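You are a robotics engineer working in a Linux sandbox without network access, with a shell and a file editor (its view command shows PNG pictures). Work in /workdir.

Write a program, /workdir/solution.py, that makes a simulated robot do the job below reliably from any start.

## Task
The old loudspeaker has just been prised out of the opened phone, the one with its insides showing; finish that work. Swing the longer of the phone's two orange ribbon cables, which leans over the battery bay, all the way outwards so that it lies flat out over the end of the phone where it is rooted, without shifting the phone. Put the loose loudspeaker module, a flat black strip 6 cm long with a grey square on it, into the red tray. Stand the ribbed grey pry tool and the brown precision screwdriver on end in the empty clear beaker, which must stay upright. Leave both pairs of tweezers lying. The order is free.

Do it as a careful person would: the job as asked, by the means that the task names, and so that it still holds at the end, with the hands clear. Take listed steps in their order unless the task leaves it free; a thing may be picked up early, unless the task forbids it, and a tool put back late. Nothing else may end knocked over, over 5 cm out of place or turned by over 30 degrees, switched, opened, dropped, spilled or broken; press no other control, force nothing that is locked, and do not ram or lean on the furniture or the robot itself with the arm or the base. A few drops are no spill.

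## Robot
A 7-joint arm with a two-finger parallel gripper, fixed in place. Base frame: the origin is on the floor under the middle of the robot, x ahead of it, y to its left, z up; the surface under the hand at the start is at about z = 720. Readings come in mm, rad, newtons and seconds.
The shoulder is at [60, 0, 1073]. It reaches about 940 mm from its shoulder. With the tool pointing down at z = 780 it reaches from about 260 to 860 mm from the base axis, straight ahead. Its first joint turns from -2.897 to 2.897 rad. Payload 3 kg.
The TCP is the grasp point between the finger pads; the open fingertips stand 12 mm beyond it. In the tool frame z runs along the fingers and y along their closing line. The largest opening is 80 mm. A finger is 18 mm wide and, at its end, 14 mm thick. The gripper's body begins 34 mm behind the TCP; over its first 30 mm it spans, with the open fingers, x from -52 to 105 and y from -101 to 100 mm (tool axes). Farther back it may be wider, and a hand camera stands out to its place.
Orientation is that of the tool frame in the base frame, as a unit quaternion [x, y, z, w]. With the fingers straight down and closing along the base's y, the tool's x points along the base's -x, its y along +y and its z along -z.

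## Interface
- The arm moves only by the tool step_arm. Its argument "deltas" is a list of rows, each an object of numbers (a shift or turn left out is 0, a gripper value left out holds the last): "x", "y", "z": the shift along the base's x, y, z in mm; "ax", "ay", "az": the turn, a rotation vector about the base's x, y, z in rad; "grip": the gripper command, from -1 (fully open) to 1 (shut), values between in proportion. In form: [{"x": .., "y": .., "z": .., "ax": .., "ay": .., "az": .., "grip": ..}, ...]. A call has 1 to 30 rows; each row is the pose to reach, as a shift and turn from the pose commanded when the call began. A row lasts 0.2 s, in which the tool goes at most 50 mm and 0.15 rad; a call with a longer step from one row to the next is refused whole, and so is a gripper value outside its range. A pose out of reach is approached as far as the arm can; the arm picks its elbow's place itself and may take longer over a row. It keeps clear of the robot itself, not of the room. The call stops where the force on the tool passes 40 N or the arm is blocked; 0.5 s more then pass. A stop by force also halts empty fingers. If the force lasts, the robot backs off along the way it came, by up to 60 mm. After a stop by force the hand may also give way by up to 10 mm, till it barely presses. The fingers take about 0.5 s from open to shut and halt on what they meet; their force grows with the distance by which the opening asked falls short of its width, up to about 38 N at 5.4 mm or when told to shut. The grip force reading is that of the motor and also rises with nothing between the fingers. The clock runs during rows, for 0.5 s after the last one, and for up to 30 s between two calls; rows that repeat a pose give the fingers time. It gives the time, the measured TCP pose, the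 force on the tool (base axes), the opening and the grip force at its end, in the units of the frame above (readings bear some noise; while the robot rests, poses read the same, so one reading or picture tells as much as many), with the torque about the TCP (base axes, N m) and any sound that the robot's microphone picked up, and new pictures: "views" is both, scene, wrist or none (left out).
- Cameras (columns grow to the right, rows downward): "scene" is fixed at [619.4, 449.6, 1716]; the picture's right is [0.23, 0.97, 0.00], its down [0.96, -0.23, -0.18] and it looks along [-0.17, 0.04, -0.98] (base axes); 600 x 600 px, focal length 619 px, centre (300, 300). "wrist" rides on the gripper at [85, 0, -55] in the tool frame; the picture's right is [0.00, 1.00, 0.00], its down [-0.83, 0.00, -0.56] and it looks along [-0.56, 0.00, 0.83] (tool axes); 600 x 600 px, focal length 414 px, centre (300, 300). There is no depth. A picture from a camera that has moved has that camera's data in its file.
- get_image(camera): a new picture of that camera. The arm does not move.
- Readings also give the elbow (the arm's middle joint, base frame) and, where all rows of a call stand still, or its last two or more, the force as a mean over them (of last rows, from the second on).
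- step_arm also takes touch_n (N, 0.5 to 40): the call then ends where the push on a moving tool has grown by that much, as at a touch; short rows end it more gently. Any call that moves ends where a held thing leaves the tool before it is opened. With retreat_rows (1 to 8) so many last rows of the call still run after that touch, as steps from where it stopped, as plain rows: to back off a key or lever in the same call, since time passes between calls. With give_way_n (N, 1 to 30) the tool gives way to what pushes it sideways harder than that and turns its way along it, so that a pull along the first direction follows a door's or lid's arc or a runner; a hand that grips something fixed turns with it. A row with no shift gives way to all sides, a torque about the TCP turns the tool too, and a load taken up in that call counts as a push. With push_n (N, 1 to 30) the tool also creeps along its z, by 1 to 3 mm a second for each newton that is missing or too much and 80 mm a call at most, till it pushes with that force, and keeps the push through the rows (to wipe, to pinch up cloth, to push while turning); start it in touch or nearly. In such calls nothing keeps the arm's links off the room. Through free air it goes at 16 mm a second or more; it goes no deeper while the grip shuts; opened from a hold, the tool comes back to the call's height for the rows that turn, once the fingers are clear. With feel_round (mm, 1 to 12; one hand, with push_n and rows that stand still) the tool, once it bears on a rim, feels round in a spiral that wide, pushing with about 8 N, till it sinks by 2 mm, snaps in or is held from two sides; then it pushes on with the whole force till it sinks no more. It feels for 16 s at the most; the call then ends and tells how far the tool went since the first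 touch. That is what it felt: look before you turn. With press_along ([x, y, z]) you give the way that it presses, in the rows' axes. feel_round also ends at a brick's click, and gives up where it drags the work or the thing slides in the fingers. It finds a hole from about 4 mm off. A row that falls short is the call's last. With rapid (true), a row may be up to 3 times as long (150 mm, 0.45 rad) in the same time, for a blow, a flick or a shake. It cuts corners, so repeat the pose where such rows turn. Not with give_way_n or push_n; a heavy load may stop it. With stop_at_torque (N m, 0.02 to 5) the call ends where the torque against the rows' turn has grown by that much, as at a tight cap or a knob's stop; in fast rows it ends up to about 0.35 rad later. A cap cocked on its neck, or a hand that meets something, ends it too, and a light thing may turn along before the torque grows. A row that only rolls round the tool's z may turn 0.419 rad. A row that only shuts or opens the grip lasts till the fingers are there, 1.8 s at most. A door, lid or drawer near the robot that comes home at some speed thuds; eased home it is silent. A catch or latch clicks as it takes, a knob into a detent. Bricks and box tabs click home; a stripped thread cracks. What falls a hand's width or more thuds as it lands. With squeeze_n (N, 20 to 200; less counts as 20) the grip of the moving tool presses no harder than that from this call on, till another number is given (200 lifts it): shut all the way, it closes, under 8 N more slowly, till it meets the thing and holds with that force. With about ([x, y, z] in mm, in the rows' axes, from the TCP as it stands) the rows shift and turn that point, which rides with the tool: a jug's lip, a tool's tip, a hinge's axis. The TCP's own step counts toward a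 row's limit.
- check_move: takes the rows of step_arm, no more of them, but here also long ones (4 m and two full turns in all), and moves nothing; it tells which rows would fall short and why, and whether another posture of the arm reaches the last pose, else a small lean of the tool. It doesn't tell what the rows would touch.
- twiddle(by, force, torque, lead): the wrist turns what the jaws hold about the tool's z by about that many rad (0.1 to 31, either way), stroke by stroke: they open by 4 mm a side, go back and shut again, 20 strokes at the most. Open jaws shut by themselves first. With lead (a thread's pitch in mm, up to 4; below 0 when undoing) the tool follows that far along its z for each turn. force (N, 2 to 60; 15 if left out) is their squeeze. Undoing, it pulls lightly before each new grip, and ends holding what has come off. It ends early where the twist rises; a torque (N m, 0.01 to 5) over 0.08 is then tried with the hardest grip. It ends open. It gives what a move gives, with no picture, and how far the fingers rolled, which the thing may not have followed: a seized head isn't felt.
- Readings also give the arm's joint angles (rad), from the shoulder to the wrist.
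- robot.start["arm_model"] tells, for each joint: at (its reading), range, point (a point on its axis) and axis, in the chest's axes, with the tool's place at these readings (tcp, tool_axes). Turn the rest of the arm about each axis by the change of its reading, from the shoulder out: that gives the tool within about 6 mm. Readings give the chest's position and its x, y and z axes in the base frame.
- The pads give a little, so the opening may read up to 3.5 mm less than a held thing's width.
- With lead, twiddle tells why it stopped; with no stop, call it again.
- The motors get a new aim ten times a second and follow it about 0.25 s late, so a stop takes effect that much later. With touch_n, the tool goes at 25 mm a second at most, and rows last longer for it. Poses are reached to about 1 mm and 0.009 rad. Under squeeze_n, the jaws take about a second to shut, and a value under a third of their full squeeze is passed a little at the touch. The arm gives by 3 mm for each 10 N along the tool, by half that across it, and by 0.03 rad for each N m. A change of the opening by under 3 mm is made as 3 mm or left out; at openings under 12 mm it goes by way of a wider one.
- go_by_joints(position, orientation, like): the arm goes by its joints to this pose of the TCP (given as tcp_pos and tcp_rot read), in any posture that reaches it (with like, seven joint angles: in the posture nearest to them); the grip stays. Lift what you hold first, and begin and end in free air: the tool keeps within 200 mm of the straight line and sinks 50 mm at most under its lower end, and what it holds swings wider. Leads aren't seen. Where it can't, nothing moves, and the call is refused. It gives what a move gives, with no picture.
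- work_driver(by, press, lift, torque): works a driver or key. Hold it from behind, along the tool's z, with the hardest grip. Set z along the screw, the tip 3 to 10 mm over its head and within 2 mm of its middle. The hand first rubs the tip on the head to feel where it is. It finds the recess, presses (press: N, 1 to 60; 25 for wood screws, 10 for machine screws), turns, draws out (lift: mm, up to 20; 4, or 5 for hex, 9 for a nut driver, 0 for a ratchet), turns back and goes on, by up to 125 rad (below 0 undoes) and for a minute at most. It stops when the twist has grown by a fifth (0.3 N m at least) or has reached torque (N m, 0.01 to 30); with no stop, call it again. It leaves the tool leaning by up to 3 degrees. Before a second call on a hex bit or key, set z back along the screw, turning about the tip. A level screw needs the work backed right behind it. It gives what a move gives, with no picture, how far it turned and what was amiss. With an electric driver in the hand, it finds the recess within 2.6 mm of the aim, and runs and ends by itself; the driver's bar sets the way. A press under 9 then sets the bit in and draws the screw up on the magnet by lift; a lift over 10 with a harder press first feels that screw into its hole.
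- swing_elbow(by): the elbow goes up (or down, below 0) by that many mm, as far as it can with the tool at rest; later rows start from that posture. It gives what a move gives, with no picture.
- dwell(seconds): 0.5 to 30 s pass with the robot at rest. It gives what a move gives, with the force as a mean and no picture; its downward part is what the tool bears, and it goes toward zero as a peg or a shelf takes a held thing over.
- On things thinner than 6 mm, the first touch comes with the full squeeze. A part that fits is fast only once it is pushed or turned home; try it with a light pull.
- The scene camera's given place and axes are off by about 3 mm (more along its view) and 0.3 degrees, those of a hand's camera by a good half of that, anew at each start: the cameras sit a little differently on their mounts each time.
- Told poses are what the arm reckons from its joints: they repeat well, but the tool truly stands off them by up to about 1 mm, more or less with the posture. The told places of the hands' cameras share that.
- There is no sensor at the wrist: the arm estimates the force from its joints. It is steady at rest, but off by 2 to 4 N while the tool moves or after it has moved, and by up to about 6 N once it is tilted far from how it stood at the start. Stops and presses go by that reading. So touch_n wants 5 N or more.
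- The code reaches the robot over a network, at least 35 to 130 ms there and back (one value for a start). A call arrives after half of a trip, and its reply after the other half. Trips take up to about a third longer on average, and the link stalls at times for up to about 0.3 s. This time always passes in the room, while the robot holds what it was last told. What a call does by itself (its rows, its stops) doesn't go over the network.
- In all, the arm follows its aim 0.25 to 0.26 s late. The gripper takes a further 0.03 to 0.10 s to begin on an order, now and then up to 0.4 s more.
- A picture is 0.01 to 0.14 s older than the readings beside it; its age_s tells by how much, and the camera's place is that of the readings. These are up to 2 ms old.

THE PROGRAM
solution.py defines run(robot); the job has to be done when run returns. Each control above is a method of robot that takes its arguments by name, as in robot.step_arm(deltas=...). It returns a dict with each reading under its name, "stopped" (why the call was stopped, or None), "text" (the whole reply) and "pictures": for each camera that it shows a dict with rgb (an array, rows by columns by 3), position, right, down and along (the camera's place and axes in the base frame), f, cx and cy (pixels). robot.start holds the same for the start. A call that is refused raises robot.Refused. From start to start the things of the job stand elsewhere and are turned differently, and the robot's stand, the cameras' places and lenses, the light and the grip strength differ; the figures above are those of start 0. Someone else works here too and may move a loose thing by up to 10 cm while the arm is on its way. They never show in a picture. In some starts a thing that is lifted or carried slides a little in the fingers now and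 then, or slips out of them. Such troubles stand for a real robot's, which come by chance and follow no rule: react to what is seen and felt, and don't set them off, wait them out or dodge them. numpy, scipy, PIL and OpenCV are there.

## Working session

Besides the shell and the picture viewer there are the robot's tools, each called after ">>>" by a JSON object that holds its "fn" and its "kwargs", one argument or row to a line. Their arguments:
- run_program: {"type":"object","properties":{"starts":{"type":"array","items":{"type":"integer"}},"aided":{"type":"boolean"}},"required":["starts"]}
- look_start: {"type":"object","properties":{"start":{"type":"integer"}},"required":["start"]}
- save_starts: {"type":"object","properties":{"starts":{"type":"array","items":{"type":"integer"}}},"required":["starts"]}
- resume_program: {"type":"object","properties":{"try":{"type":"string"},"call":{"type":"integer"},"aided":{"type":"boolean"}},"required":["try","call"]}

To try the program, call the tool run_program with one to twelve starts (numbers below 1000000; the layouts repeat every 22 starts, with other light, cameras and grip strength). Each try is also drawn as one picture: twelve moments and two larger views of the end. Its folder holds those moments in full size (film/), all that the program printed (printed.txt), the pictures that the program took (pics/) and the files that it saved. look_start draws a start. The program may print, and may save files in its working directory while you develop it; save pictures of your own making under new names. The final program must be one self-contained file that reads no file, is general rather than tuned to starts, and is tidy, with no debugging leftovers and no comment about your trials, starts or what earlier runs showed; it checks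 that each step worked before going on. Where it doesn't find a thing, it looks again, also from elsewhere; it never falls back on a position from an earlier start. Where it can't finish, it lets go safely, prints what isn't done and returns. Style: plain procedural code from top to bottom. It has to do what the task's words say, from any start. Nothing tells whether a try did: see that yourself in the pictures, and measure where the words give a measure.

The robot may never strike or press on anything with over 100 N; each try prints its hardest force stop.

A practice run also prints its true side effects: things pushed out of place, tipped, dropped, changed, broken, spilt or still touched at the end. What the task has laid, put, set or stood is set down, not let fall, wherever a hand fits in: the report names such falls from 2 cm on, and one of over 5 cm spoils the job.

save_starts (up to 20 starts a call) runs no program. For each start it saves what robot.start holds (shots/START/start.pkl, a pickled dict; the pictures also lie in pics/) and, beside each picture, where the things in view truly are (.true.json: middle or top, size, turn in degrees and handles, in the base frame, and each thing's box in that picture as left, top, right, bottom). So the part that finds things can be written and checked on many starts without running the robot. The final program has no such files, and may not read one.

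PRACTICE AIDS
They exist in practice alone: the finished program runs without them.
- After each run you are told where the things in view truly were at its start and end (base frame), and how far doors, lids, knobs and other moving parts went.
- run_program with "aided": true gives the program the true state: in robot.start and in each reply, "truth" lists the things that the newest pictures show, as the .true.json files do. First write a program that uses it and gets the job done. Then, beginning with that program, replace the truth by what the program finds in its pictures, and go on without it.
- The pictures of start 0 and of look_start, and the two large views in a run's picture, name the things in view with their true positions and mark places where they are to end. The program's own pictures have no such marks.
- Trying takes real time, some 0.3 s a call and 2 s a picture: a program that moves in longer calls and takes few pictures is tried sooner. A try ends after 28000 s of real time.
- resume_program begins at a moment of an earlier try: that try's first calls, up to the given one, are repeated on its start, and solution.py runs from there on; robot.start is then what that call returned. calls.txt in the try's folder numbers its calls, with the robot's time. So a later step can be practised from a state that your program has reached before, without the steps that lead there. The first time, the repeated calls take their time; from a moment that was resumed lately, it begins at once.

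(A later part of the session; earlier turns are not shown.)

View /workdir/tmp/a.png

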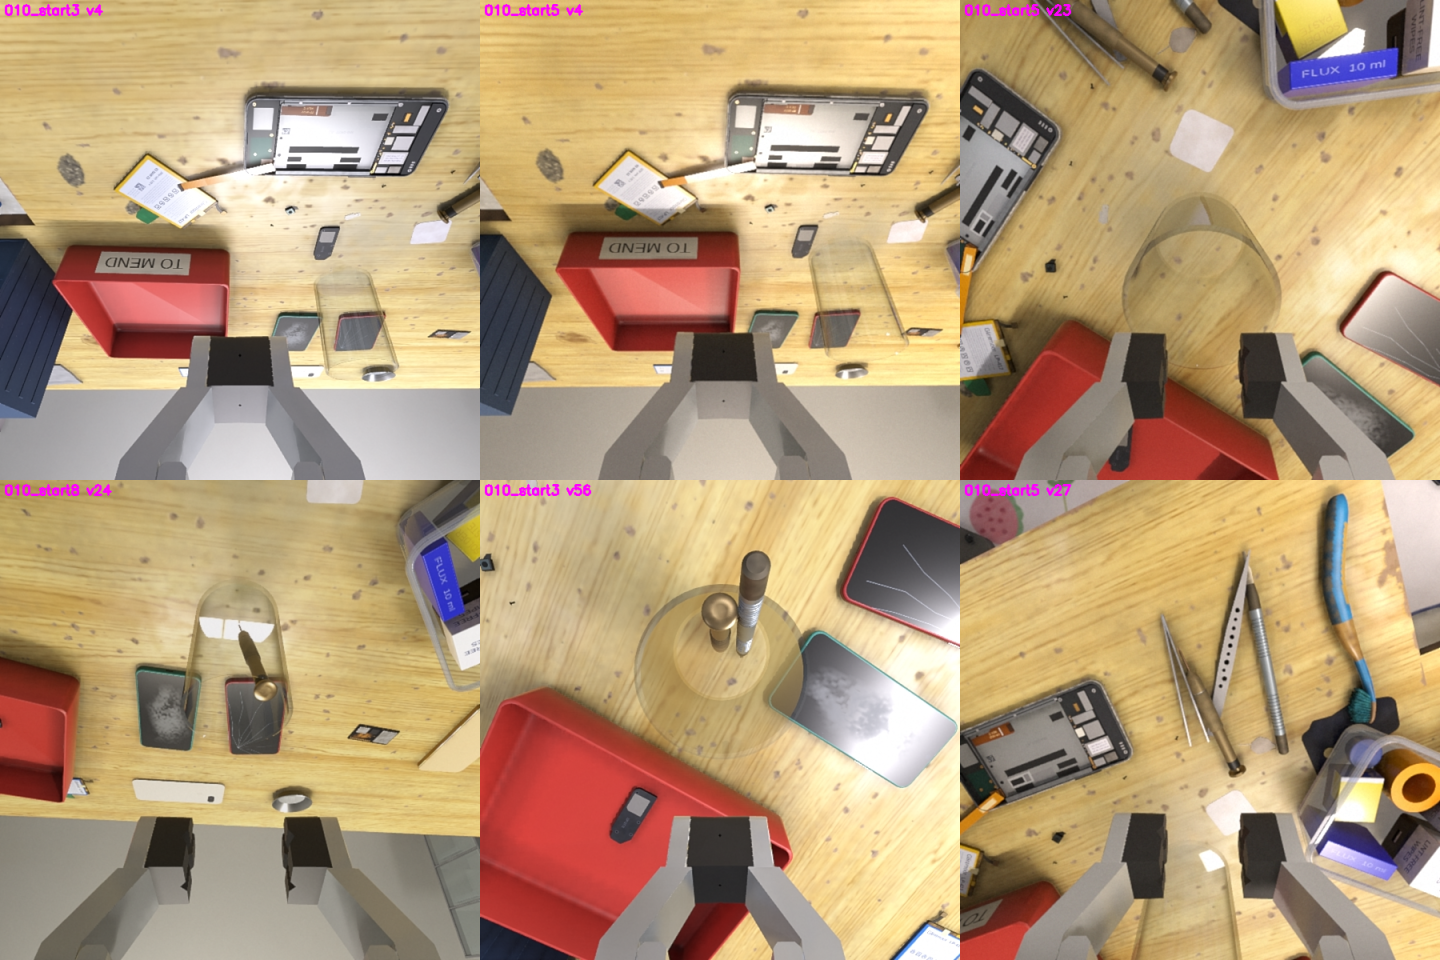

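```bash
cd /workdir && grep -vE "scene|survey|standing|cable" runs/010_start8/log.txt | sed -n '4,14p;30,58p' | sed -E 's/ +/ /g; s/\[[-0-9., ]+\]$//' | cut -c1-130; echo; grep -hE "truth clear|go_by" runs/010_start{3,7}/log.txt | cut -c1-120; grep -h -B3 -A4 "truth clear" runs/010_start3/log.txt | sed -E 's/ +/ /g' | cut -c1-110
```

```text
 29 confirm opened phone v3 0.75 [0.9 1.2] 0.002 
 52 search opened phone v4 wrist 0.80 [400.1 434. ] 269 
 76 search loudspeaker v6 wrist 0.93 [539.3 450.6] 0 err 
 76 plan 0.0 [11.8 99. 62.5 62.5 31.5] z [ 0 0 -100] roll 0.00 [539.3 450.6 732. ] {'opening': 35.0, 'final': 1.0}
 85 confirm loudspeaker v7 0.72 [-3.8 -0.6] 0.003 err 
 92 lower 0.8 touch 
 94 grip 0.0 -> 19.8 42.2
 101 truth old loudspeaker module ([825.0, 198.0, 992.0], -177.0, 17, None) 
 101 search red tray v8 wrist 0.99 [825.1 226.6] 164 err 
 101 plan 0.2 [99. 8.8 99. 77.8 99. ] z [ -1 0 -100] roll -0.01 [818.2 203.1 735.8] {'opening': 33.0}
 110 lower 2.7 touch 
 178 search screwdriver v13 wrist 0.62 [308. 548.4] 97 err 
 178 plan 0.2 [99. 99. 99. 99. 13.7] z [ -8 64 -77] roll 0.00 [313.8 506.9 735. ] {'opening': 23.0, 'final': 1.0}
 188 confirm screwdriver v14 0.64 [2.3 1.4] 0.000 err 
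 194 lower 0.1 touch 
 196 grip 0.0 -> 8.7 41.6
 204 truth precision screwdriver ([636.0, 550.0, 920.0], -170.0, 27, None) 
 204 search beaker v15 wrist 0.98 [643.7 511.5] 0 err 
 204 plan 6.6 [ 5.6 77.3 99. 99. 99. ] z [-42 42 -81] roll -0.00 [640.3 514.7 831. ] {'drop': 8.0, 'opening': 20.0}
 217 lower 0.7 free 
 218 grip 20.0 -> 19.8 0.1
 220 stand_tool done cpu 53
 224 truth precision screwdriver ([631.0, 519.0, 776.0], 152.0, 74, None) 
 224 search beaker v16 wrist 0.90 [642.4 509.5] 0 err 
 224 check_tool done cpu 55
 248 search pry tool v18 wrist 0.79 [402.7 635.2] 531 err 
 248 plan 4.4 [99. 99. 5. -3.5 4.2] z [ 18 7 -98] roll -0.09 [415.4 632.3 735.4] {'opening': 17.3, 'final': 0.0}
 255 confirm pry tool v19 0.86 [ 0.6 -0.8] -0.003 err 
 262 lower 0.3 touch 
 264 grip 0.0 -> 7.6 41.9
 268 plan 1.0 [99. 99. 99. 99. 13.7] z [ 11 -15 -98] roll -0.09 [297.5 503.4 735.6] {'opening': 23.0}
 279 lower 0.3 touch 
 281 grip 20.6 -> 20.5 0.0
 286 truth ribbed pry tool ([297.0, 518.0, 724.0], 96.0, 0, None) 
 286 search pry tool v20 wrist 0.71 [298.6 518.1] 96 err 
 286 plan 0.1 [99. 99. 99. 99. 13.7] z [ -7 70 -71] roll 0.00 [304.8 461.9 734.9] {'opening': 22.0, 'final': 1.0}
 296 truth ribbed pry tool ([322.0, 471.0, 724.0], 96.0, 0, None) 
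 296 ! confirm the pry tool is not where it was
 296 ! stand_tool the pry tool is not where it was
 298 grip 26.5 -> 26.6 0.2

  228     truth clear water beaker ([661.0, 528.0, 778.0], 14.0, 0, None) [720.0, 835.0]
  436   go_by_joints [ 0.8  0.8  0.7  1.4 -0.7  1.2 -3.2] [ 1.3  0.7 -0.   1.4 -0.2  0.9 -3.5] [296.4 699.8 950.3] [296.
  222     truth clear water beaker ([601.0, 408.0, 778.0], 60.0, 0, None) [720.0, 835.0]
 205 search loudspeaker v17 scene 0.87 0.38 0.28 [538.5 548.5] 0 err [-1.4 1.5]
 222 search loudspeaker v18 wrist 0.92 [535.9 549.6] 0 err [1.1 0.4]
 222 plan 0.7 [13.2 6.8 62.5 62.5 31.2] z [ 26 0 -97] roll -0.00 [538.3 549.7 733.9] {'opening': 35.0, 'final'
 228 truth clear water beaker ([661.0, 528.0, 778.0], 14.0, 0, None) [720.0, 835.0]
 228 confirm loudspeaker v19 0.65 [0.1 0.1] 0.001 err [1.1 0.3]
 234 lower 0.1 touch [0.6, 0.1, -0.7]
 236 grip 0.0 -> 19.8 33.6
 243 truth old loudspeaker module ([629.0, 384.0, 993.0], -147.0, 32, None) [976.0, 1011.0]
```

```bash
cd /workdir && ls dev tmp runs && wc -l dev/*.py && cat dev/build.sh && cat dev/a_head.py dev/b_arm.py
```

```text
dev:
a_head.py
b_arm.py
build.sh
c_see.py
d_find.py
e_plan.py
f_steps.py
y_debug.py
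z_collect.py
z_probe.py

runs:
003_start0
004_start2
005_start2
006_start15
006_start20
006_start21
006_start5
007_start0
008_start0
009_start0
009_start1
009_start2
010_start3
010_start4
010_start5
010_start6
010_start7
010_start8

tmp:
a.png
avg.py
b.png
base.py
box.py
cal.py
data.py
evalsee.py
fl.py
fp.py
fs.py
handgeo.py
lib.py
m0.png
m1.png
m2.png
m3.png
m4.png
m5.png
maps.py
maps2.py
mont.py
o1
o2
ov.py
ov2.py
ovt.py
pl.sh
plan.py
reach.py
st.py
sum.sh
views.py
   56 dev/a_head.py
  192 dev/b_arm.py
  293 dev/c_see.py
  137 dev/d_find.py
  212 dev/e_plan.py
  194 dev/f_steps.py
   68 dev/y_debug.py
   17 dev/z_collect.py
   21 dev/z_probe.py
 1190 total
#!/bin/bash
# build.sh [extra files]: concatenates the parts into solution.py
cd /workdir; cat dev/a_head.py dev/b_arm.py dev/c_see.py dev/d_find.py dev/e_plan.py dev/f_steps.py "$@" > solution.py
"""Finishes the phone job: ribbon cable out flat, loudspeaker into the tray, two tools into the beaker.

Lengths are in mm and angles in rad, in the robot's base frame unless a comment says otherwise.
"""
from itertools import product
from types import SimpleNamespace

import cv2
import numpy as np
from scipy import fft, ndimage, optimize
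from scipy.spatial.transform import Rotation

UP = np.array([0.0, 0.0, 1.0])
TABLE = 720.0
CEILING = TABLE + 175.0                           # the things around the work stay under this
CAMERA_AT = np.array([85.0, 0.0, -55.0])          # hand camera, tool frame
CAMERA_ALONG = np.array([-0.563, 0.0, 0.826])
PAD_FACE = (9.0, 9.2, -5.9)                       # the side of a pad that this camera sees: its back, tip and root

BEAKER_RADIUS, BEAKER_FOOT, BEAKER_HEIGHT, BEAKER_FLOOR = 39.5, 36.0, 115.0, 4.0
TRAY_HEIGHT, TRAY_FLOOR = 50.0, 3.0
BULKY_HEIGHT = 60.0

# Colours are log brightness, redness and blueness, each relative to the table's wood.
BLACK, GREY, STEEL = (-0.95, -0.11, 0.39), (-0.15, -0.1, 0.35), (-0.12, -0.16, 0.42)
GREEN, COPPER, RED = (-1.0, -0.3, 0.33), (-0.65, 0.23, 0.1), (-0.95, 0.75, 0.33)
BRONZE, BRASS, DULL_BROWN = (-0.42, 0.01, 0.11), (-0.75, 0.04, -0.03), (-0.62, -0.03, 0.22)
EMPHASIS = np.array([1.0, 2.0, 2.0])

# Each thing as seen from above: the height of its outline over the table, the map scale for a search,
# the least match that counts, and its patches (from and to along it, from and to across it, colour).
PHONE = SimpleNamespace(name="opened phone", height=5.0, scale=3.0, least=0.45, patches=[
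    (-75, 75, -36.5, 36.5, BLACK), (-37, 48, -33, 35, GREY), (-21, 36, 9, 14, BLACK), (10, 47, -28, -20, COPPER),
    (-61, -42, -6, 22, GREY), (-61, -54, -31, -9, GREY), (53, 68, -25, -7, GREY), (50, 72, 0, 22, GREEN)])
TRAY = SimpleNamespace(name="red tray", height=TRAY_HEIGHT, scale=4.0, least=0.75, patches=[
    (-120, 120, -95, 95, RED)])
SPEAKER = SimpleNamespace(name="loudspeaker", height=3.0, scale=2.0, least=0.6, patches=[
    (-29.5, 0, -10.5, 10.5, BLACK), (0, 21, -10.5, 10.5, BLACK), (21, 29.5, -8, 6, BLACK), (-24, -6, -8.5, 6.5, GREY)])
DRIVER = SimpleNamespace(name="screwdriver", height=6.5, scale=2.0, least=0.4, patches=[
    (-54, -13, -5, 5, BRONZE), (-13, 10, -6.2, 6.2, BRONZE), (10, 30, -6.2, 6.2, BRONZE), (30, 38, -4, 4, BRONZE),
    (38, 58.5, -0.9, 0.9, BRONZE), (-58.5, -52, -7.5, 7.5, BRASS), (-50, -43, -5, 5, (-1.1, -0.09, 0.33))])
PRY = SimpleNamespace(name="pry tool", height=4.5, scale=2.0, least=0.5, patches=[
    (-80, -63, -4.5, 4.5, DULL_BROWN), (-63, -28, -4.5, 4.5, STEEL), (-28, 6, -4.5, 4.5, STEEL),
    (6, 40, -4.5, 4.5, STEEL), (40, 58, -3.8, 3.8, DULL_BROWN), (58, 78, -2, 2, (-0.25, -0.05, 0.27))])
BEAKER = SimpleNamespace(name="beaker", least=0.5)
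STANDING = 0.4                                    # the least match that counts for a tool in the beaker

# How each loose thing is held: the height of its middle, and the places along it with the width there.
# The tools can be stood up only from a place behind the last figure.
SPEAKER.middle, SPEAKER.width, SPEAKER.holds = 1.5, 21.0, (0, -7, 7, -14, 14, -20, -24)
DRIVER.middle, DRIVER.width, DRIVER.holds, DRIVER.top = 7.0, 10.0, (-39, -35, -30, -24, -10, 5, 18), -34
PRY.middle, PRY.width, PRY.holds, PRY.top = 4.5, 9.0, (-54, -46, -34, -24, -14, -5, 3, 10, 20), -45

HINGE = np.array([49.1, 26.7, 7.0])               # root of the long cable: along and across the phone, and up
BENCH = 480.0                                     # half the side of the square that the scene camera is searched in
NOTHING = SimpleNamespace(corner=np.zeros(2), scale=1.0, field=np.full((1, 1), 999.0))      # an empty chart

# ---------------------------------------------------------------- geometry and the arm

def check(condition, trouble):
    if not condition:
        raise RuntimeError(trouble)


def turn(vector):
    return Rotation.from_rotvec(vector).as_matrix()


def turn_between(start, end):
    return Rotation.from_matrix(end @ np.swapaxes(start, -1, -2)).as_rotvec()


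def level(angle):
    return np.array([np.cos(angle), np.sin(angle), 0.0])


def bearing(vector):
    return np.arctan2(vector[1], vector[0])


def hand_axes(heading, lean=0.0, roll=0.0):
    """Tool axes with the camera looking towards heading; lean swings the fingers that way, roll to the left."""
    ahead = level(heading)
    left = np.cross(UP, ahead)
    return turn(ahead * roll) @ turn(-left * lean) @ np.column_stack([-ahead, left, -UP])


def forward(job, joints):
    """For rows of joint angles: the TCP, the tool axes, and each joint's point and axis."""
    model = job.model
    rotation = np.tile(np.eye(3), (len(joints), 1, 1))
    shift = np.tile(job.chest, (len(joints), 1))
    points, axes = [], []
    for j in range(7):
        points.append(rotation @ model["point"][j] + shift)
        axes.append(rotation @ model["axis"][j])
        step = turn(axes[j] * (joints[:, j:j + 1] - model["at"][j]))
        rotation = step @ rotation
        shift = np.einsum("nij,nj->ni", step, shift - points[j]) + points[j]
    return (rotation @ model["tcp"] + shift, rotation @ model["tool_axes"].T,
            np.stack(points, 1), np.stack(axes, 1))


def postures(job, places, frames):
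    """Elbow-up joint angles for rows of poses, and which poses they reach with room to spare."""
    low, high = job.model["range"][:, 0] + 0.12, job.model["range"][:, 1] - 0.12
    low[3] = 0.56
    wrists = places - 207 * frames[:, :, 2] - job.shoulder
    swing = np.arctan2(wrists[:, 1], wrists[:, 0])
    roll = swing - np.arctan2(-frames[:, 0, 1], frames[:, 1, 1])
    middle = (low[6] + high[6]) / 2
    joints = np.tile([0.0, 0.7, 0.0, 1.5, 0.0, 1.0, 0.0], (len(places), 1))
    joints[:, 0], joints[:, 6] = swing, (roll - middle + np.pi) % (2 * np.pi) - np.pi + middle
    freedom = np.tile([1.0, 1.0, 0.2, 1.0, 1.0, 1.0, 1.0], (len(places), 1))
    weight = freedom
    for _ in range(40):
        tcp, tool, points, axes = forward(job, joints)
        error = np.hstack([(places - tcp) / 300, turn_between(tool, frames)])
        jacobian = np.concatenate([np.cross(axes, tcp[:, None] - points) / 300, axes], 2) * weight[:, :, None]
        normal = np.swapaxes(jacobian, 1, 2) @ jacobian + 0.002 * np.eye(6)
        step = weight * (jacobian @ np.linalg.solve(normal, error[:, :, None]))[:, :, 0]
        wanted = joints + step / np.maximum(1, np.abs(step).max(1, keepdims=True) / 0.3)
        joints = np.clip(wanted, low, high)
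        weight = np.where(joints == wanted, freedom, 0.05)
    return joints, np.abs(error).max(1) < 0.003


def note(job, reply):
    job.reply = reply
    job.place = np.array(reply["tcp_pos"], float)
    job.frame = Rotation.from_quat(reply["tcp_rot"]).as_matrix()
    job.joints = np.array(reply["joint angles"], float)
    job.opening = reply["opening"]


def follow(job, poses, opening=None, **options):
    """Runs the tool through closely spaced poses; False if it was stopped on the way."""
    for first in range(0, len(poses), 30):
        rows = []
        for place, frame in poses[first:first + 30]:
            values = [*(place - job.place), *turn_between(job.frame, frame)]
            rows.append(dict(zip(("x", "y", "z", "ax", "ay", "az"), map(float, values))))
            if opening is not None:
                rows[-1]["grip"] = float(1 - opening / 40)
        note(job, job.robot.step_arm(deltas=rows, **options))
        check(job.opening > job.width - 4, "it slipped out of the fingers")
        if job.reply["stopped"]:
            return False
    return True


def grip(job, opening):
    note(job, job.robot.step_arm(deltas=[{"grip": float(1 - opening / 40)}] * 2))


def line(start, end, pace):
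    """Poses from start (left out) to end, at most pace apart."""
    shift, twist = end[0] - start[0], turn_between(start[1], end[1])
    count = int(max(1, np.ceil(np.linalg.norm(shift) / pace), np.ceil(np.linalg.norm(twist) / 0.11)))
    return [(start[0] + shift * k / count, turn(twist * k / count) @ start[1]) for k in range(1, count + 1)]


def is_at(job, place, frame):
    return np.linalg.norm(job.place - place) < 3 and np.linalg.norm(turn_between(job.frame, frame)) < 0.04


def move(job, place, frame=None, pace=30.0, **options):
    """Goes straight to a pose; True if it got there."""
    frame = job.frame if frame is None else frame
    return follow(job, line((job.place, job.frame), (place, frame), pace), **options) and is_at(job, place, frame)


def raised(job, place, frame):
    """The place, lifted so that the hand and what it holds pass over everything."""
    lowest = place[2] + (np.vstack([hand_shape(job.opening), job.load]) @ frame[2]).min()
    return place + UP * max(0.0, CEILING - lowest)


def travel(job, place, frame, opening=None):
    """Goes up, over the bench and down to a pose."""
    start = raised(job, job.place, job.frame)
    if start[2] > job.place[2] + 2:
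        move(job, start)
        check(job.place[2] > start[2] - 20, "the hand could not rise")
    above = raised(job, place, frame)
    goal = postures(job, above[None], frame[None])[0][0]
    count = int(np.abs(goal - job.joints).max() / 0.2) + 2
    places, frames = forward(job, np.linspace(job.joints, goal, count))[:2]
    stations = [(job.place, job.frame)] + [(raised(job, p, f), f) for p, f in zip(places[1:-1], frames[1:-1])]
    stations.append((above, frame))
    follow(job, [pose for a, b in zip(stations, stations[1:]) for pose in line(a, b, 38.0)], opening)
    if not is_at(job, above, frame) or np.abs(job.joints - goal).max() > 0.7:
        move(job, job.place + 40 * UP)
        note(job, job.robot.go_by_joints(position=(above + 40 * UP).tolist(), like=goal.tolist(),
                                         orientation=Rotation.from_matrix(frame).as_quat().tolist()))
    check(is_at(job, place, frame) or move(job, place, frame), "the hand did not get to its place")


def lower(job, place, beyond):
    """Lowers the hand gently to a place and a little beyond; how far over the place it came to rest."""
    if move(job, place + 7 * UP, pace=5.0, touch_n=9):
        move(job, place - beyond * UP, pace=1.0, touch_n=5)
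    return job.place[2] - place[2]


def block(x, y, z, spacing):
    """Points on the faces of a box."""
    ticks = [np.linspace(a, b, int(np.ceil(abs(b - a) / spacing)) + 1) for a, b in (x, y, z)]
    grid = np.stack(np.meshgrid(*ticks, indexing="ij"), -1)
    inside = np.zeros(grid.shape[:3], bool)
    inside[1:-1, 1:-1, 1:-1] = True
    return grid[~inside]


HAND_BODY = np.vstack([
    block((-23, 23), (-103, 103), (-52, -34), 6), block((-31, 31), (-103, 103), (-110, -66), 15),
    block((-53, -32), (-17, 17), (-84, -47), 7), block((74, 104), (-14, 14), (-84, -55), 8),
    block((30, 74), (-6, 6), (-98, -76), 12), block((-70, 45), (-85, 50), (-160, -114), 25)])
PAD = block((-9, 9), (0, 0), (-8, 12), 1.0)
FINGER = np.vstack([block((-9, 9), (0, 14), (-8, 12), 4.7), block((-10, 10), (8, 20), (-17, -12), 5),
                    block((-10.5, 10.5), (12, 26), (-33, -22), 5.5)])


def hand_shape(opening):
    finger = FINGER + [0, opening / 2, 0]
    return np.vstack([finger, finger * [1, -1, 1], HAND_BODY])


def look_from(job, target, height, across=None, rolls=(0.0,)):
    """A hand pose from which the camera sees the target from above, or slantwise across a heading.

    A roll puts the target to one side of the picture, clear of a held tool.
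    """
    outward = bearing(target - job.shoulder)
    places, frames, costs = [], [], []
    for heading, lean, slant, spread, roll in product(outward + np.arange(-1.8, 3.3, 0.3), (-0.3, 0, 0.3),
                                                      (0.1, 0.3, 0.5, 0.7), (0, 0.3), rolls):
        frame = turn(np.cross(level(outward), UP) * spread) @ hand_axes(heading, lean, roll)
        sight = (level(heading) * np.sin(slant) - UP * np.cos(slant)) @ frame
        aside = np.linalg.norm(sight - CAMERA_ALONG + [0, roll, 0])
        if aside < 0.36 and sight @ np.cross(CAMERA_ALONG, [0, 1, 0]) < 0.05 and abs(sight[1] + roll) < 0.36 - 0.8 * abs(roll):
            places.append(raised(job, target - frame @ (sight * height / np.cos(slant) + CAMERA_AT), frame))
            frames.append(frame)
            fault = slant if across is None else 3 * (0.7 - slant + abs(np.cos(heading - across)))
            costs.append(fault + aside + 0.3 * spread)
    joints, reached = postures(job, np.array(places), np.array(frames))
    costs = np.array(costs) + 0.12 * np.abs(joints - job.joints).max(1) + 9 * ~reached
    return (places[costs.argmin()], frames[costs.argmin()]) if reached.any() else None
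```

```bash
cd /workdir && cat dev/c_see.py dev/d_find.py
```

```text
# ---------------------------------------------------------------- pictures

def project(view, points):
    """Columns and rows at which the view shows points."""
    offset = points - view.position
    depth = np.maximum(offset @ view.along, 1e-3)
    return (view.cx - 0.5 + view.f * (offset @ view.right) / depth,
            view.cy - 0.5 + view.f * (offset @ view.down) / depth)


def blur(image, sigma):
    return cv2.GaussianBlur(image.astype(np.float32), (0, 0), sigma)


def read_picture(job, picture, camera):
    """A picture as colours relative to the wood, with a fourth layer that is 0 where the hand is in the way."""
    view = SimpleNamespace(**{key: np.asarray(picture[key], float)
                              for key in ("position", "right", "down", "along", "f", "cx", "cy")})
    logs = np.log(picture["rgb"].astype(np.float32) + 12)
    colours = np.dstack([logs[..., 1], logs[..., 0] - logs[..., 1], logs[..., 2] - logs[..., 1]])
    light, red, blue = np.moveaxis(blur(colours, 1.2), 2, 0)
    wood = (light > 4.2) & (red > -0.08) & (red < 0.33) & (blue > -0.75) & (blue < -0.17)
    colours -= np.median(colours[wood], 0) if wood.sum() > 2000 else np.float32([5.2, 0.12, -0.38])
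    small = cv2.resize(np.dstack([colours[..., 0] * wood, wood]).astype(np.float32), None, fx=0.2, fy=0.2,
                       interpolation=cv2.INTER_AREA)
    small = blur(small, 7)
    colours[..., 0] -= cv2.resize(small[..., 0] / (small[..., 1] + 0.01), wood.shape[::-1])
    free = np.ones(wood.shape, np.uint8)
    if camera == "wrist":
        view.position = view.position + job.frame @ job.camera_error
        finger = FINGER + [0, job.opening / 2, 0]
        for part in (finger, finger * [1, -1, 1], job.load):
            if len(part):
                outline = np.clip(np.column_stack(project(view, job.place + part @ job.frame.T)), -3000, 3000)
                cv2.fillConvexPoly(free, cv2.convexHull(outline.astype(np.int32)), 0)
        free = cv2.erode(free, np.ones((25, 25), np.uint8))
    view.layers = np.dstack([colours * free[..., None], free]).astype(np.float32)
    return view


def take(job, camera):
    return read_picture(job, job.robot.get_image(camera=camera)["pictures"][camera], camera)


def sample(view, points, layers=None):
    """The view's layers at a table of points."""
    columns, rows = (np.clip(values, -9, 9999).astype(np.float32) for values in project(view, points))
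    return cv2.remap(view.layers if layers is None else layers, columns, rows, cv2.INTER_LINEAR)


def camera_error(job, picture):
    """How far the hand camera sits off its told place (tool frame), judged by the edges of the black pads."""
    view = read_picture(job, picture, "wrist")
    light = blur(np.log(picture["rgb"].mean(2) + 12), 1.0)
    errors = np.array(list(product(np.arange(-7, 7.1, 0.5), repeat=3)))
    shades = []
    for margin in (0.6, -0.6):
        back, tip, root = PAD_FACE[0] + margin, PAD_FACE[1] + margin, PAD_FACE[2] - margin
        rim = np.vstack([np.linspace((9, back, -3), (9, back, 9), 12), np.linspace((9, 1, tip), (9, 8, tip), 6),
                         np.linspace((9, 4, root), (9, 8, root), 4)]) + [0, job.opening / 2, 0]
        rim = np.vstack([rim, rim * [1, -1, 1]])
        shades.append(sample(view, job.place + (rim - errors[:, None]) @ job.frame.T, light))
    scores = np.minimum(shades[0] - shades[1], 0.8).mean(1)
    return errors[scores > 0.96 * scores.max()].mean(0)


def grid(centre, half, scale):
    """A square table of points on the table, its rows along y and its columns along x."""
    ticks = np.arange(-round(half / scale), round(half / scale) + 1) * scale
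    x, y = np.meshgrid(centre[0] + ticks, centre[1] + ticks)
    return np.dstack([x, y, np.full(x.shape, TABLE)])


def is_red(layers):
    return (layers[..., 1] > 0.3) & (layers[..., 2] > 0.1)


def is_clutter(layers):
    """Where something other than wood shows; glare and light shadows count as wood."""
    light, red, blue = layers[..., 0], layers[..., 1], layers[..., 2]
    return (light < -0.55) | (np.abs(red) > 0.2) | (blue < -0.35) | (blue > 0.22 + np.clip(light, 0, 0.12))


def outline(shape):
    """From and to along the shape, from and to across it."""
    bounds = np.array([patch[:4] for patch in shape.patches], float)
    return bounds[:, 0].min(), bounds[:, 1].max(), bounds[:, 2].min(), bounds[:, 3].max()


def stencil(view, shape, u, v, scale):
    """At a table of the shape's own coordinates: how it looks on wood, the weight and the number of the part."""
    margin = 1.5 * shape.scale + 2.5
    paint, weight = np.zeros(u.shape + (3,)), np.zeros(u.shape)
    start, end = outline(shape)[:2]
    parts = np.select([u < start, u > end], [0, 1], 2 + (u > 0) + 2 * (v > 0))
    for number, (u0, u1, v0, v1, colour) in enumerate(shape.patches):
        along, across = np.minimum(u - u0, u1 - u), np.minimum(v - v0, v1 - v)
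        cover = np.clip(along / scale + 0.5, 0, 1) * np.clip(across / scale + 0.5, 0, 1)
        paint += cover[..., None] * (colour - paint)
        weight = np.maximum(weight, np.clip((np.minimum(along, across) + margin) / scale, 0, 1))
        parts[cover >= 0.5] = 6 + number
    softness = 0.7 * (view.position[2] - TABLE) / view.f
    return blur(paint * EMPHASIS, max(0.3, softness / scale)), weight.astype(np.float32), parts


def colours_at(view, shape, points):
    """The colours that a shape is matched with at a table of points, and how well each is seen."""
    layers = sample(view, points + UP * shape.height)
    if shape is TRAY:
        foot = sample(view, points + UP * 0.4 * shape.height)
        colours = (is_red(layers) & (is_red(foot) | (foot[..., 3] < 0.5)))[..., None] * RED
    else:
        colours = np.clip(layers[..., :3], [-1.3, -0.35, -0.2], [0.15, 0.3, 0.5])
        if shape is not PHONE:                    # the tray's floor counts as wood
            colours *= ~is_red(layers)[..., None]
        if shape is DRIVER:                       # steel tools beside it must not count against it
            colours *= ~((layers[..., :1] > -0.5) & (layers[..., 2:3] > 0.27))
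    return (colours * EMPHASIS).astype(np.float32), 0.3 + 0.7 * layers[..., 3]


def guesses(view, shape, centre, half, count):
    """The places and headings within a square of the table at which the shape's stencil matches best."""
    own = grid((0, 0), np.hypot(*outline(shape)[1::2]) + 12, shape.scale)
    paint, weight, _ = stencil(view, shape, own[..., 0], own[..., 1], shape.scale)
    rim = len(weight) // 2
    points = grid(centre, half + rim * shape.scale, shape.scale)
    colours, seen = colours_at(view, shape, points)
    size = [fft.next_fast_len(len(points), True)] * 2
    spectra = fft.rfft2(np.stack([*np.moveaxis(colours, 2, 0), (colours ** 2).sum(2), seen]), size)
    points = points[rim:-rim, rim:-rim]
    best, best_heading = np.zeros(points.shape[:2]), np.zeros(points.shape[:2])
    for heading in np.arange(0, 2 * np.pi, np.pi / 32):
        spin = cv2.getRotationMatrix2D((rim, rim), -np.degrees(heading), 1)
        turned, mask = (cv2.warpAffine(image, spin, weight.shape) for image in (paint, weight))
        kernel = np.stack([*np.moveaxis(turned, 2, 0), np.ones_like(mask), (turned ** 2).sum(2)]) * mask
        terms = spectra * fft.rfft2(kernel, size).conj()
        shared, total = fft.irfft2([terms[:3].sum(0), terms[3:].sum(0)], size)[:, :len(best), :len(best)]
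        best_heading[shared > best * total] = heading
        best = np.maximum(best, shared / total)
    best *= blur(~is_clutter(sample(view, points)) | is_red(sample(view, points)), 45 / shape.scale) > 0.3
    found = []
    for _ in range(count):
        at = np.unravel_index(best.argmax(), best.shape)
        found.append(SimpleNamespace(place=points[at], heading=best_heading[at]))
        best[np.linalg.norm(points - points[at], axis=2) < 30] = 0
    return found


def refine(view, shape, guess):
    """The best match near a guess, with a score up to 1 that needs every part of the shape to look right."""
    scale, (u0, u1, v0, v1) = shape.scale / 2.5, outline(shape)
    u, v = np.meshgrid(np.arange(u0 - 10, u1 + 10, scale), np.arange(v0 - 10, v1 + 10, scale))
    paint, weight, parts = stencil(view, shape, u, v, scale)
    own = np.dstack([u, v, 0 * u])

    def placed(change):
        return guess.place + [change[0], change[1], 0], guess.heading + change[2] / u1

    def shown(change):
        place, heading = placed(change)
        return colours_at(view, shape, place + own @ turn(UP * heading).T)

    def likeness(change):
        colours, seen = shown(change)
        total = (weight * ((colours ** 2).sum(2) + seen * (paint ** 2).sum(2))).sum()
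        return 2 * (weight * (colours * paint).sum(2)).sum() / total

    simplex = np.vstack([np.zeros(3), shape.scale * np.eye(3)])
    change = optimize.minimize(lambda values: -likeness(values), simplex[0], method="Nelder-Mead",
                               options=dict(initial_simplex=simplex, xatol=0.15, maxfev=150)).x
    colours, seen = shown(change)
    masks = [mask for mask in ((parts == k) & (weight > 0.5) & (seen > 0.9) for k in range(parts.max() + 1)) if mask.any()]
    pattern = 0.0
    if len(masks) > 0.6 * parts.max():
        got, wanted = (np.array([image[mask].mean(0) for mask in masks]) for image in (colours, paint))
        got, wanted = got - got.mean(0), wanted - wanted.mean(0)
        pattern = max(0.0, 2 * (got * wanted).sum() / (got ** 2 + wanted ** 2).sum())
    place, heading = placed(change)
    return SimpleNamespace(place=place, heading=heading, score=likeness(change) * pattern ** 2)


def profile(shape, spacing):
    """Places along a round tool, with its radius and colour there."""
    u = np.arange(*outline(shape)[:2], spacing)
    radius, paint = np.zeros(len(u)), np.zeros((len(u), 3))
    for u0, u1, _, v1, colour in shape.patches:
        radius[(u >= u0) & (u < u1)], paint[(u >= u0) & (u < u1)] = v1, colour
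    return u, radius, paint * EMPHASIS


def trace(view, shape, thing):
    """A round tool's place and heading, made exact by its two long edges and by the bands around it."""
    if shape not in (DRIVER, PRY):
        return thing
    u, radius, paint = profile(shape, 0.5)

    def slopes(place, heading, ticks, rise, sigma, order):
        own = np.stack(np.broadcast_arrays(*ticks, shape.middle + rise), -1)
        layers = sample(view, place + own @ turn(UP * heading).T)
        seen = ndimage.minimum_filter(layers[..., 3], 9)[..., None] > 0.99
        return ndimage.gaussian_filter(layers[..., :3] * EMPHASIS, sigma + (0,), order + (0,)) * seen

    across = slopes(thing.place, thing.heading, (u[:, None], np.arange(-80, 81) / 4), 0.0, (4, 1.5), (0, 1))
    edges = np.sqrt(np.linalg.norm(across, axis=2))
    lines = np.array(list(product(np.arange(-7, 7.1, 0.25), np.arange(-0.1, 0.101, 0.004))))
    axes = lines[:, :1] + lines[:, 1:] * u
    left, right = (edges[np.arange(len(u)), np.rint(80 + 4 * (axes + side)).astype(int).clip(0, 160)]
                   for side in (radius, -radius))
    offset, slope = lines[np.sqrt(left * right).sum(1).argmax()]
    place, heading = thing.place + offset * level(thing.heading + np.pi / 2), thing.heading + slope
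    shifts = np.arange(-8, 8.1, 0.25)
    bands = slopes(place, heading, (u[:, None] + shifts, 0.0), 0.9 * radius[:, None], (2, 0), (1, 0))
    wanted = ndimage.gaussian_filter1d(paint, 2, axis=0, order=1)
    shift = shifts[(bands * wanted[:, None]).sum((0, 2)).argmax()]
    return SimpleNamespace(place=place + shift * level(heading), heading=heading, score=thing.score)


def search(view, shape, centre, half, count=1):
    """The likeliest places for a thing within a square of the table, best first."""
    if shape is BEAKER:
        return search_beaker(view, centre, half, count)
    found = []
    for guess in guesses(view, shape, centre, half, 1 if shape is TRAY else 2 + int(half / 80)):
        both_ways = [refine(view, shape, guess)]
        if shape is PRY:
            both_ways.append(refine(view, shape, SimpleNamespace(place=guess.place - 23 * level(guess.heading),
                                                                 heading=guess.heading + np.pi)))
        found.append(max(both_ways, key=lambda thing: thing.score))
    return sorted(found, key=lambda thing: -thing.score)[:count]


def beaker_scores(view, places, gap):
    """How well the faint edges of the beaker's foot and rim show, for each of the places."""
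    ring = np.column_stack([np.cos(np.arange(48) * np.pi / 24), np.sin(np.arange(48) * np.pi / 24), np.zeros(48)])
    eye = view.position
    smooth = blur(view.layers, max(0.6, 0.4 * gap * view.f / (eye[2] - TABLE)))
    light = np.where(is_clutter(smooth) | (smooth[..., 3] < 0.99), np.nan, smooth[..., 0]).astype(np.float32)
    shades, tints = [], []
    for side in (-gap, gap):
        offsets = np.vstack([ring * (BEAKER_FOOT + side), ring * (BEAKER_RADIUS + 0.8 * side) + UP * BEAKER_HEIGHT])
        points = places[:, None] + offsets
        rays = (points - eye)[..., :2] / (eye[2] - points[..., 2:])
        spans = [np.linalg.norm(eye[:2] + rays * (eye[2] - TABLE - share * BEAKER_HEIGHT) - places[:, None, :2], axis=2)
                 - BEAKER_FOOT - share * (BEAKER_RADIUS - BEAKER_FOOT) for share in (0, 0.25, 0.5, 0.75, 1)]
        tints.append((np.min(spans, 0) < 0) & (np.max(spans, 0) > 0))
        shades.append(np.where(sample(view, points)[..., 3] > 0.99, sample(view, points, light), np.nan))
    expected = tints[1].astype(float) - tints[0]
    step = np.nan_to_num(np.clip((shades[0] - shades[1]) / 0.08, -1, 1))
    return (expected * step).sum(1) / np.maximum(np.abs(expected).sum(1), 48)


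def search_beaker(view, centre, half, count=1):
    """The likeliest places for the beaker, best first."""
    points = grid(centre, half, 3.5)
    layers = sample(view, points)
    places = points[blur(~is_clutter(layers) * layers[..., 3], 7) > 0.4]
    if not len(places):
        return [SimpleNamespace(place=np.array(centre), heading=0.0, score=0.0)]
    scores = np.hstack([beaker_scores(view, places[k:k + 5000], 3.0) for k in range(0, len(places), 5000)])
    nudges = np.array([(a, b, 0) for a, b in product(np.arange(-3, 3.1, 0.5), repeat=2)])
    found = []
    for _ in range(count):
        guess = places[scores.argmax()]
        fine = beaker_scores(view, guess + nudges, 2.5)
        close = fine >= fine.max() - 0.03
        found.append(SimpleNamespace(place=guess + nudges[close].mean(0), heading=0.0, score=fine.max()))
        scores[np.linalg.norm(places - guess, axis=1) < 50] = -1
    return sorted(found, key=lambda beaker: -beaker.score)


def standing(view, shape, beaker):
    """The best match for a tool on end in the beaker: points along its axis, and how clearly it shows."""
    u, radius, paint = profile(shape, 4.0)
    feet = grid(beaker.place, 35, 5.0).reshape(-1, 3)
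    feet = feet[np.linalg.norm(feet - beaker.place, axis=1) < 34] + BEAKER_FLOOR * UP
    rests = np.array([beaker.place + reach * level(angle) + 108 * UP
                      for reach, angle in product((26, 33), np.arange(0, 2 * np.pi, 0.07))])
    ways = (rests[:, None] - feet).reshape(-1, 1, 3)
    ways /= np.linalg.norm(ways, axis=2, keepdims=True)
    axes = np.tile(feet, (len(rests), 1))[:, None] + ways * (outline(shape)[1] - u[:, None])
    sights = (axes - view.position) / np.linalg.norm(axes - view.position, axis=2, keepdims=True)
    sides = np.cross(ways, sights)
    sideways = np.linalg.norm(sides, axis=2, keepdims=True) + 1e-6
    smooth = blur(view.layers[..., :3] * EMPHASIS, 1.5)
    middle = sample(view, axes, smooth)
    fitting = np.exp(-((middle - paint) ** 2 * [0.7, 3, 5]).sum(2))
    left, right = (np.linalg.norm(sample(view, axes + sides / sideways * way * 0.6 * radius[:, None], smooth)
                                  - sample(view, axes + sides / sideways * way * (radius[:, None] + 2), smooth), axis=2)
                   for way in (1, -1))
    evidence = fitting * np.minimum(np.minimum(left, right) / 0.4, 1) * np.minimum(sideways[..., 0] / 0.3, 1)
    scores = evidence[:, radius > 3].mean(1)
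    return SimpleNamespace(axis=axes[scores.argmax()], score=scores.max())


# ---------------------------------------------------------------- finding things

def look(job, target, height, **options):
    """Takes a picture of the target with the hand camera; False if the arm can't get there."""
    pose = look_from(job, target, height, **options)
    if pose:
        travel(job, *pose)
        job.view = take(job, "wrist")
    return bool(pose)


def inspect(job, shape, target):
    """Looks down on the target with the hand camera; the thing, if it shows near there."""
    target = np.array([target[0], target[1], TABLE])
    rolls = (-0.36, 0.36) if shape is BEAKER and job.width else (0.0,)
    for _ in range(2):
        if not look(job, target, 360 if shape is TRAY else 250, rolls=rolls):
            return None
        thing = search(job.view, shape, target, 130)[0]
        miss = np.linalg.norm(thing.place - target)
        if thing.score < 0.6 * shape.least or miss < 45:
            break
        target = thing.place
    return trace(job.view, shape, thing) if thing.score >= shape.least * (0.7 if miss < 6 else 1) else None


def places_to_look(job, shape, hint):
    """Where the thing should be, then where the scene camera suggests, then all over the bench."""
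    if hint is not None:
        yield hint
    for guess in search(job.scene, shape, job.middle, BENCH, 3):
        if guess.score > 0.35 * shape.least:
            yield guess.place
    spots = grid(job.middle, BENCH, 20.0)
    wood = blur(~is_clutter(sample(job.scene, spots)), 3) > 0.35
    spots = spots[wood & (np.linalg.norm((spots - job.shoulder)[..., :2], axis=2) < 820)]
    while len(spots):
        near = np.linalg.norm(spots[:, None] - spots, axis=2) < 150
        best = near.sum(1).argmax()
        if near[best].sum() < 20:
            return
        yield spots[best]
        spots = spots[~near[best]]


def locate(job, shape, hint=None):
    for target in places_to_look(job, shape, hint):
        thing = inspect(job, shape, target)
        if thing:
            if shape is not TRAY and outside(TRAY, job.tray, thing.place) < 0:
                thing.place = thing.place + TRAY_FLOOR * UP
            return thing
    raise RuntimeError(f"the {shape.name} is nowhere to be seen")


def own_coordinates(thing, points):
    return (points - thing.place) @ turn(UP * thing.heading)


def outside(shape, thing, points):
    """How far points lie outside the thing's outline, seen from above."""
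    u0, u1, v0, v1 = outline(shape)
    own = own_coordinates(thing, points)
    return np.maximum(np.maximum(u0 - own[..., 0], own[..., 0] - u1), np.maximum(v0 - own[..., 1], own[..., 1] - v1))


def chart(mask, points):
    """A map of the distance from the marked ones among a grid's points."""
    scale = points[0, 1, 0] - points[0, 0, 0]
    field = ndimage.distance_transform_edt(~mask) - ndimage.distance_transform_edt(mask)
    return SimpleNamespace(corner=points[0, 0, :2], scale=scale, field=scale * field if mask.any() else field + 999)


def distance_on(plan, points):
    cells = np.rint((points[..., :2] - plan.corner) / plan.scale).astype(int).clip(0, len(plan.field) - 1)
    return plan.field[cells[..., 1], cells[..., 0]]


def chart_bulky(job):
    """Whatever is broader than a phone, or out of sight, is taken to stand high, except past a bare edge of the bench."""
    points = grid(job.middle, BENCH + 100, 2.5)

    def grown(mask, by):
        return chart(mask, points).field < by

    levels = []
    unknown = (outside(TRAY, job.tray, points) > 15) & (outside(PHONE, job.phone, points) > 15)
    for height in (BULKY_HEIGHT / 2, BULKY_HEIGHT):
        layers = sample(job.scene, points + height * UP)
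        mask = (is_clutter(layers) | (layers[..., 3] < 0.9)) & unknown
        mask = grown(grown(blur(mask, 0.8) > 0.45, 15), -15)
        holes = ndimage.label(~mask)[0]
        levels.append(mask | (np.bincount(holes.ravel())[holes] < 800))
    mask = levels[0] & levels[1]
    pieces = ndimage.label(~mask)[0]
    bench = pieces == 1 + np.bincount(pieces.ravel())[1:].argmax()
    hull = cv2.fillConvexPoly(np.zeros(mask.shape, np.uint8), cv2.convexHull(np.argwhere(bench)[:, ::-1].astype(np.int32)), 1)
    past_edge = chart(bench, points).field < np.clip(chart(hull > 0, points).field, 0, 200) + 15
    mask &= ~(past_edge & (layers[..., 3] > 0.9) & ~grown(hull > 0, -15))
    return chart(grown(grown(mask, -25), 27) & grown(grown(mask, -44), 75), points)


def chart_flat(job, shape, thing):
    """Everything that lies about the thing, from the hand camera where it has a good view."""
    points = grid(thing.place, 390, 1.5)
    near, far = sample(job.view, points + 3 * UP), sample(job.scene, points + 3 * UP)
    close = (near[..., 3] > 0.99) & (np.linalg.norm((points - job.view.position)[..., :2], axis=2) < 240)
    layers = np.where(close[..., None], near, far)
    mask = blur(is_clutter(layers) | (layers[..., 3] < 0.99), 0.8) > 0.45
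    light = blur(job.view.layers[..., 0], 0.7)
    specks = cv2.morphologyEx(light, cv2.MORPH_BLACKHAT, np.ones((27, 27), np.uint8)) > 0.56
    specks = sample(job.view, points + UP, cv2.dilate(specks.astype(np.float32), np.ones((5, 5), np.uint8))) > 0.5
    away = (outside(shape, thing, points) > 4) & (outside(TRAY, job.tray, points) > 0)
    return chart((mask | ndimage.binary_dilation(specks & close & ~mask & away)) & away, points)


def survey(job):
    """Draws the arm back and charts the beaker, the tray and whatever else stands high."""
    outward = bearing(job.middle - job.shoulder)
    travel(job, job.shoulder + 330 * level(outward) - 60 * UP, hand_axes(outward))
    job.scene = take(job, "scene")
    job.scene.position = job.scene.position + job.scene_shift
    job.tray = search(job.scene, TRAY, job.middle, BENCH)[0]
    seen = search(job.scene, BEAKER, job.middle, BENCH)[0]
    if job.beaker is None or np.linalg.norm(seen.place - job.beaker.place) > 6:
        job.beaker = locate(job, BEAKER, seen.place)
        shift = job.beaker.place - seen.place
        if np.linalg.norm(shift) < 16:            # the scene camera sits a little off its told place
            job.scene_shift = job.scene_shift + shift
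            job.scene.position = job.scene.position + shift
            job.tray.place = job.tray.place + shift
    if job.tray.score < TRAY.least:
        job.tray = locate(job, TRAY)
    job.phone = search(job.scene, PHONE, job.middle, BENCH)[0]
    job.bulky = chart_bulky(job)
```

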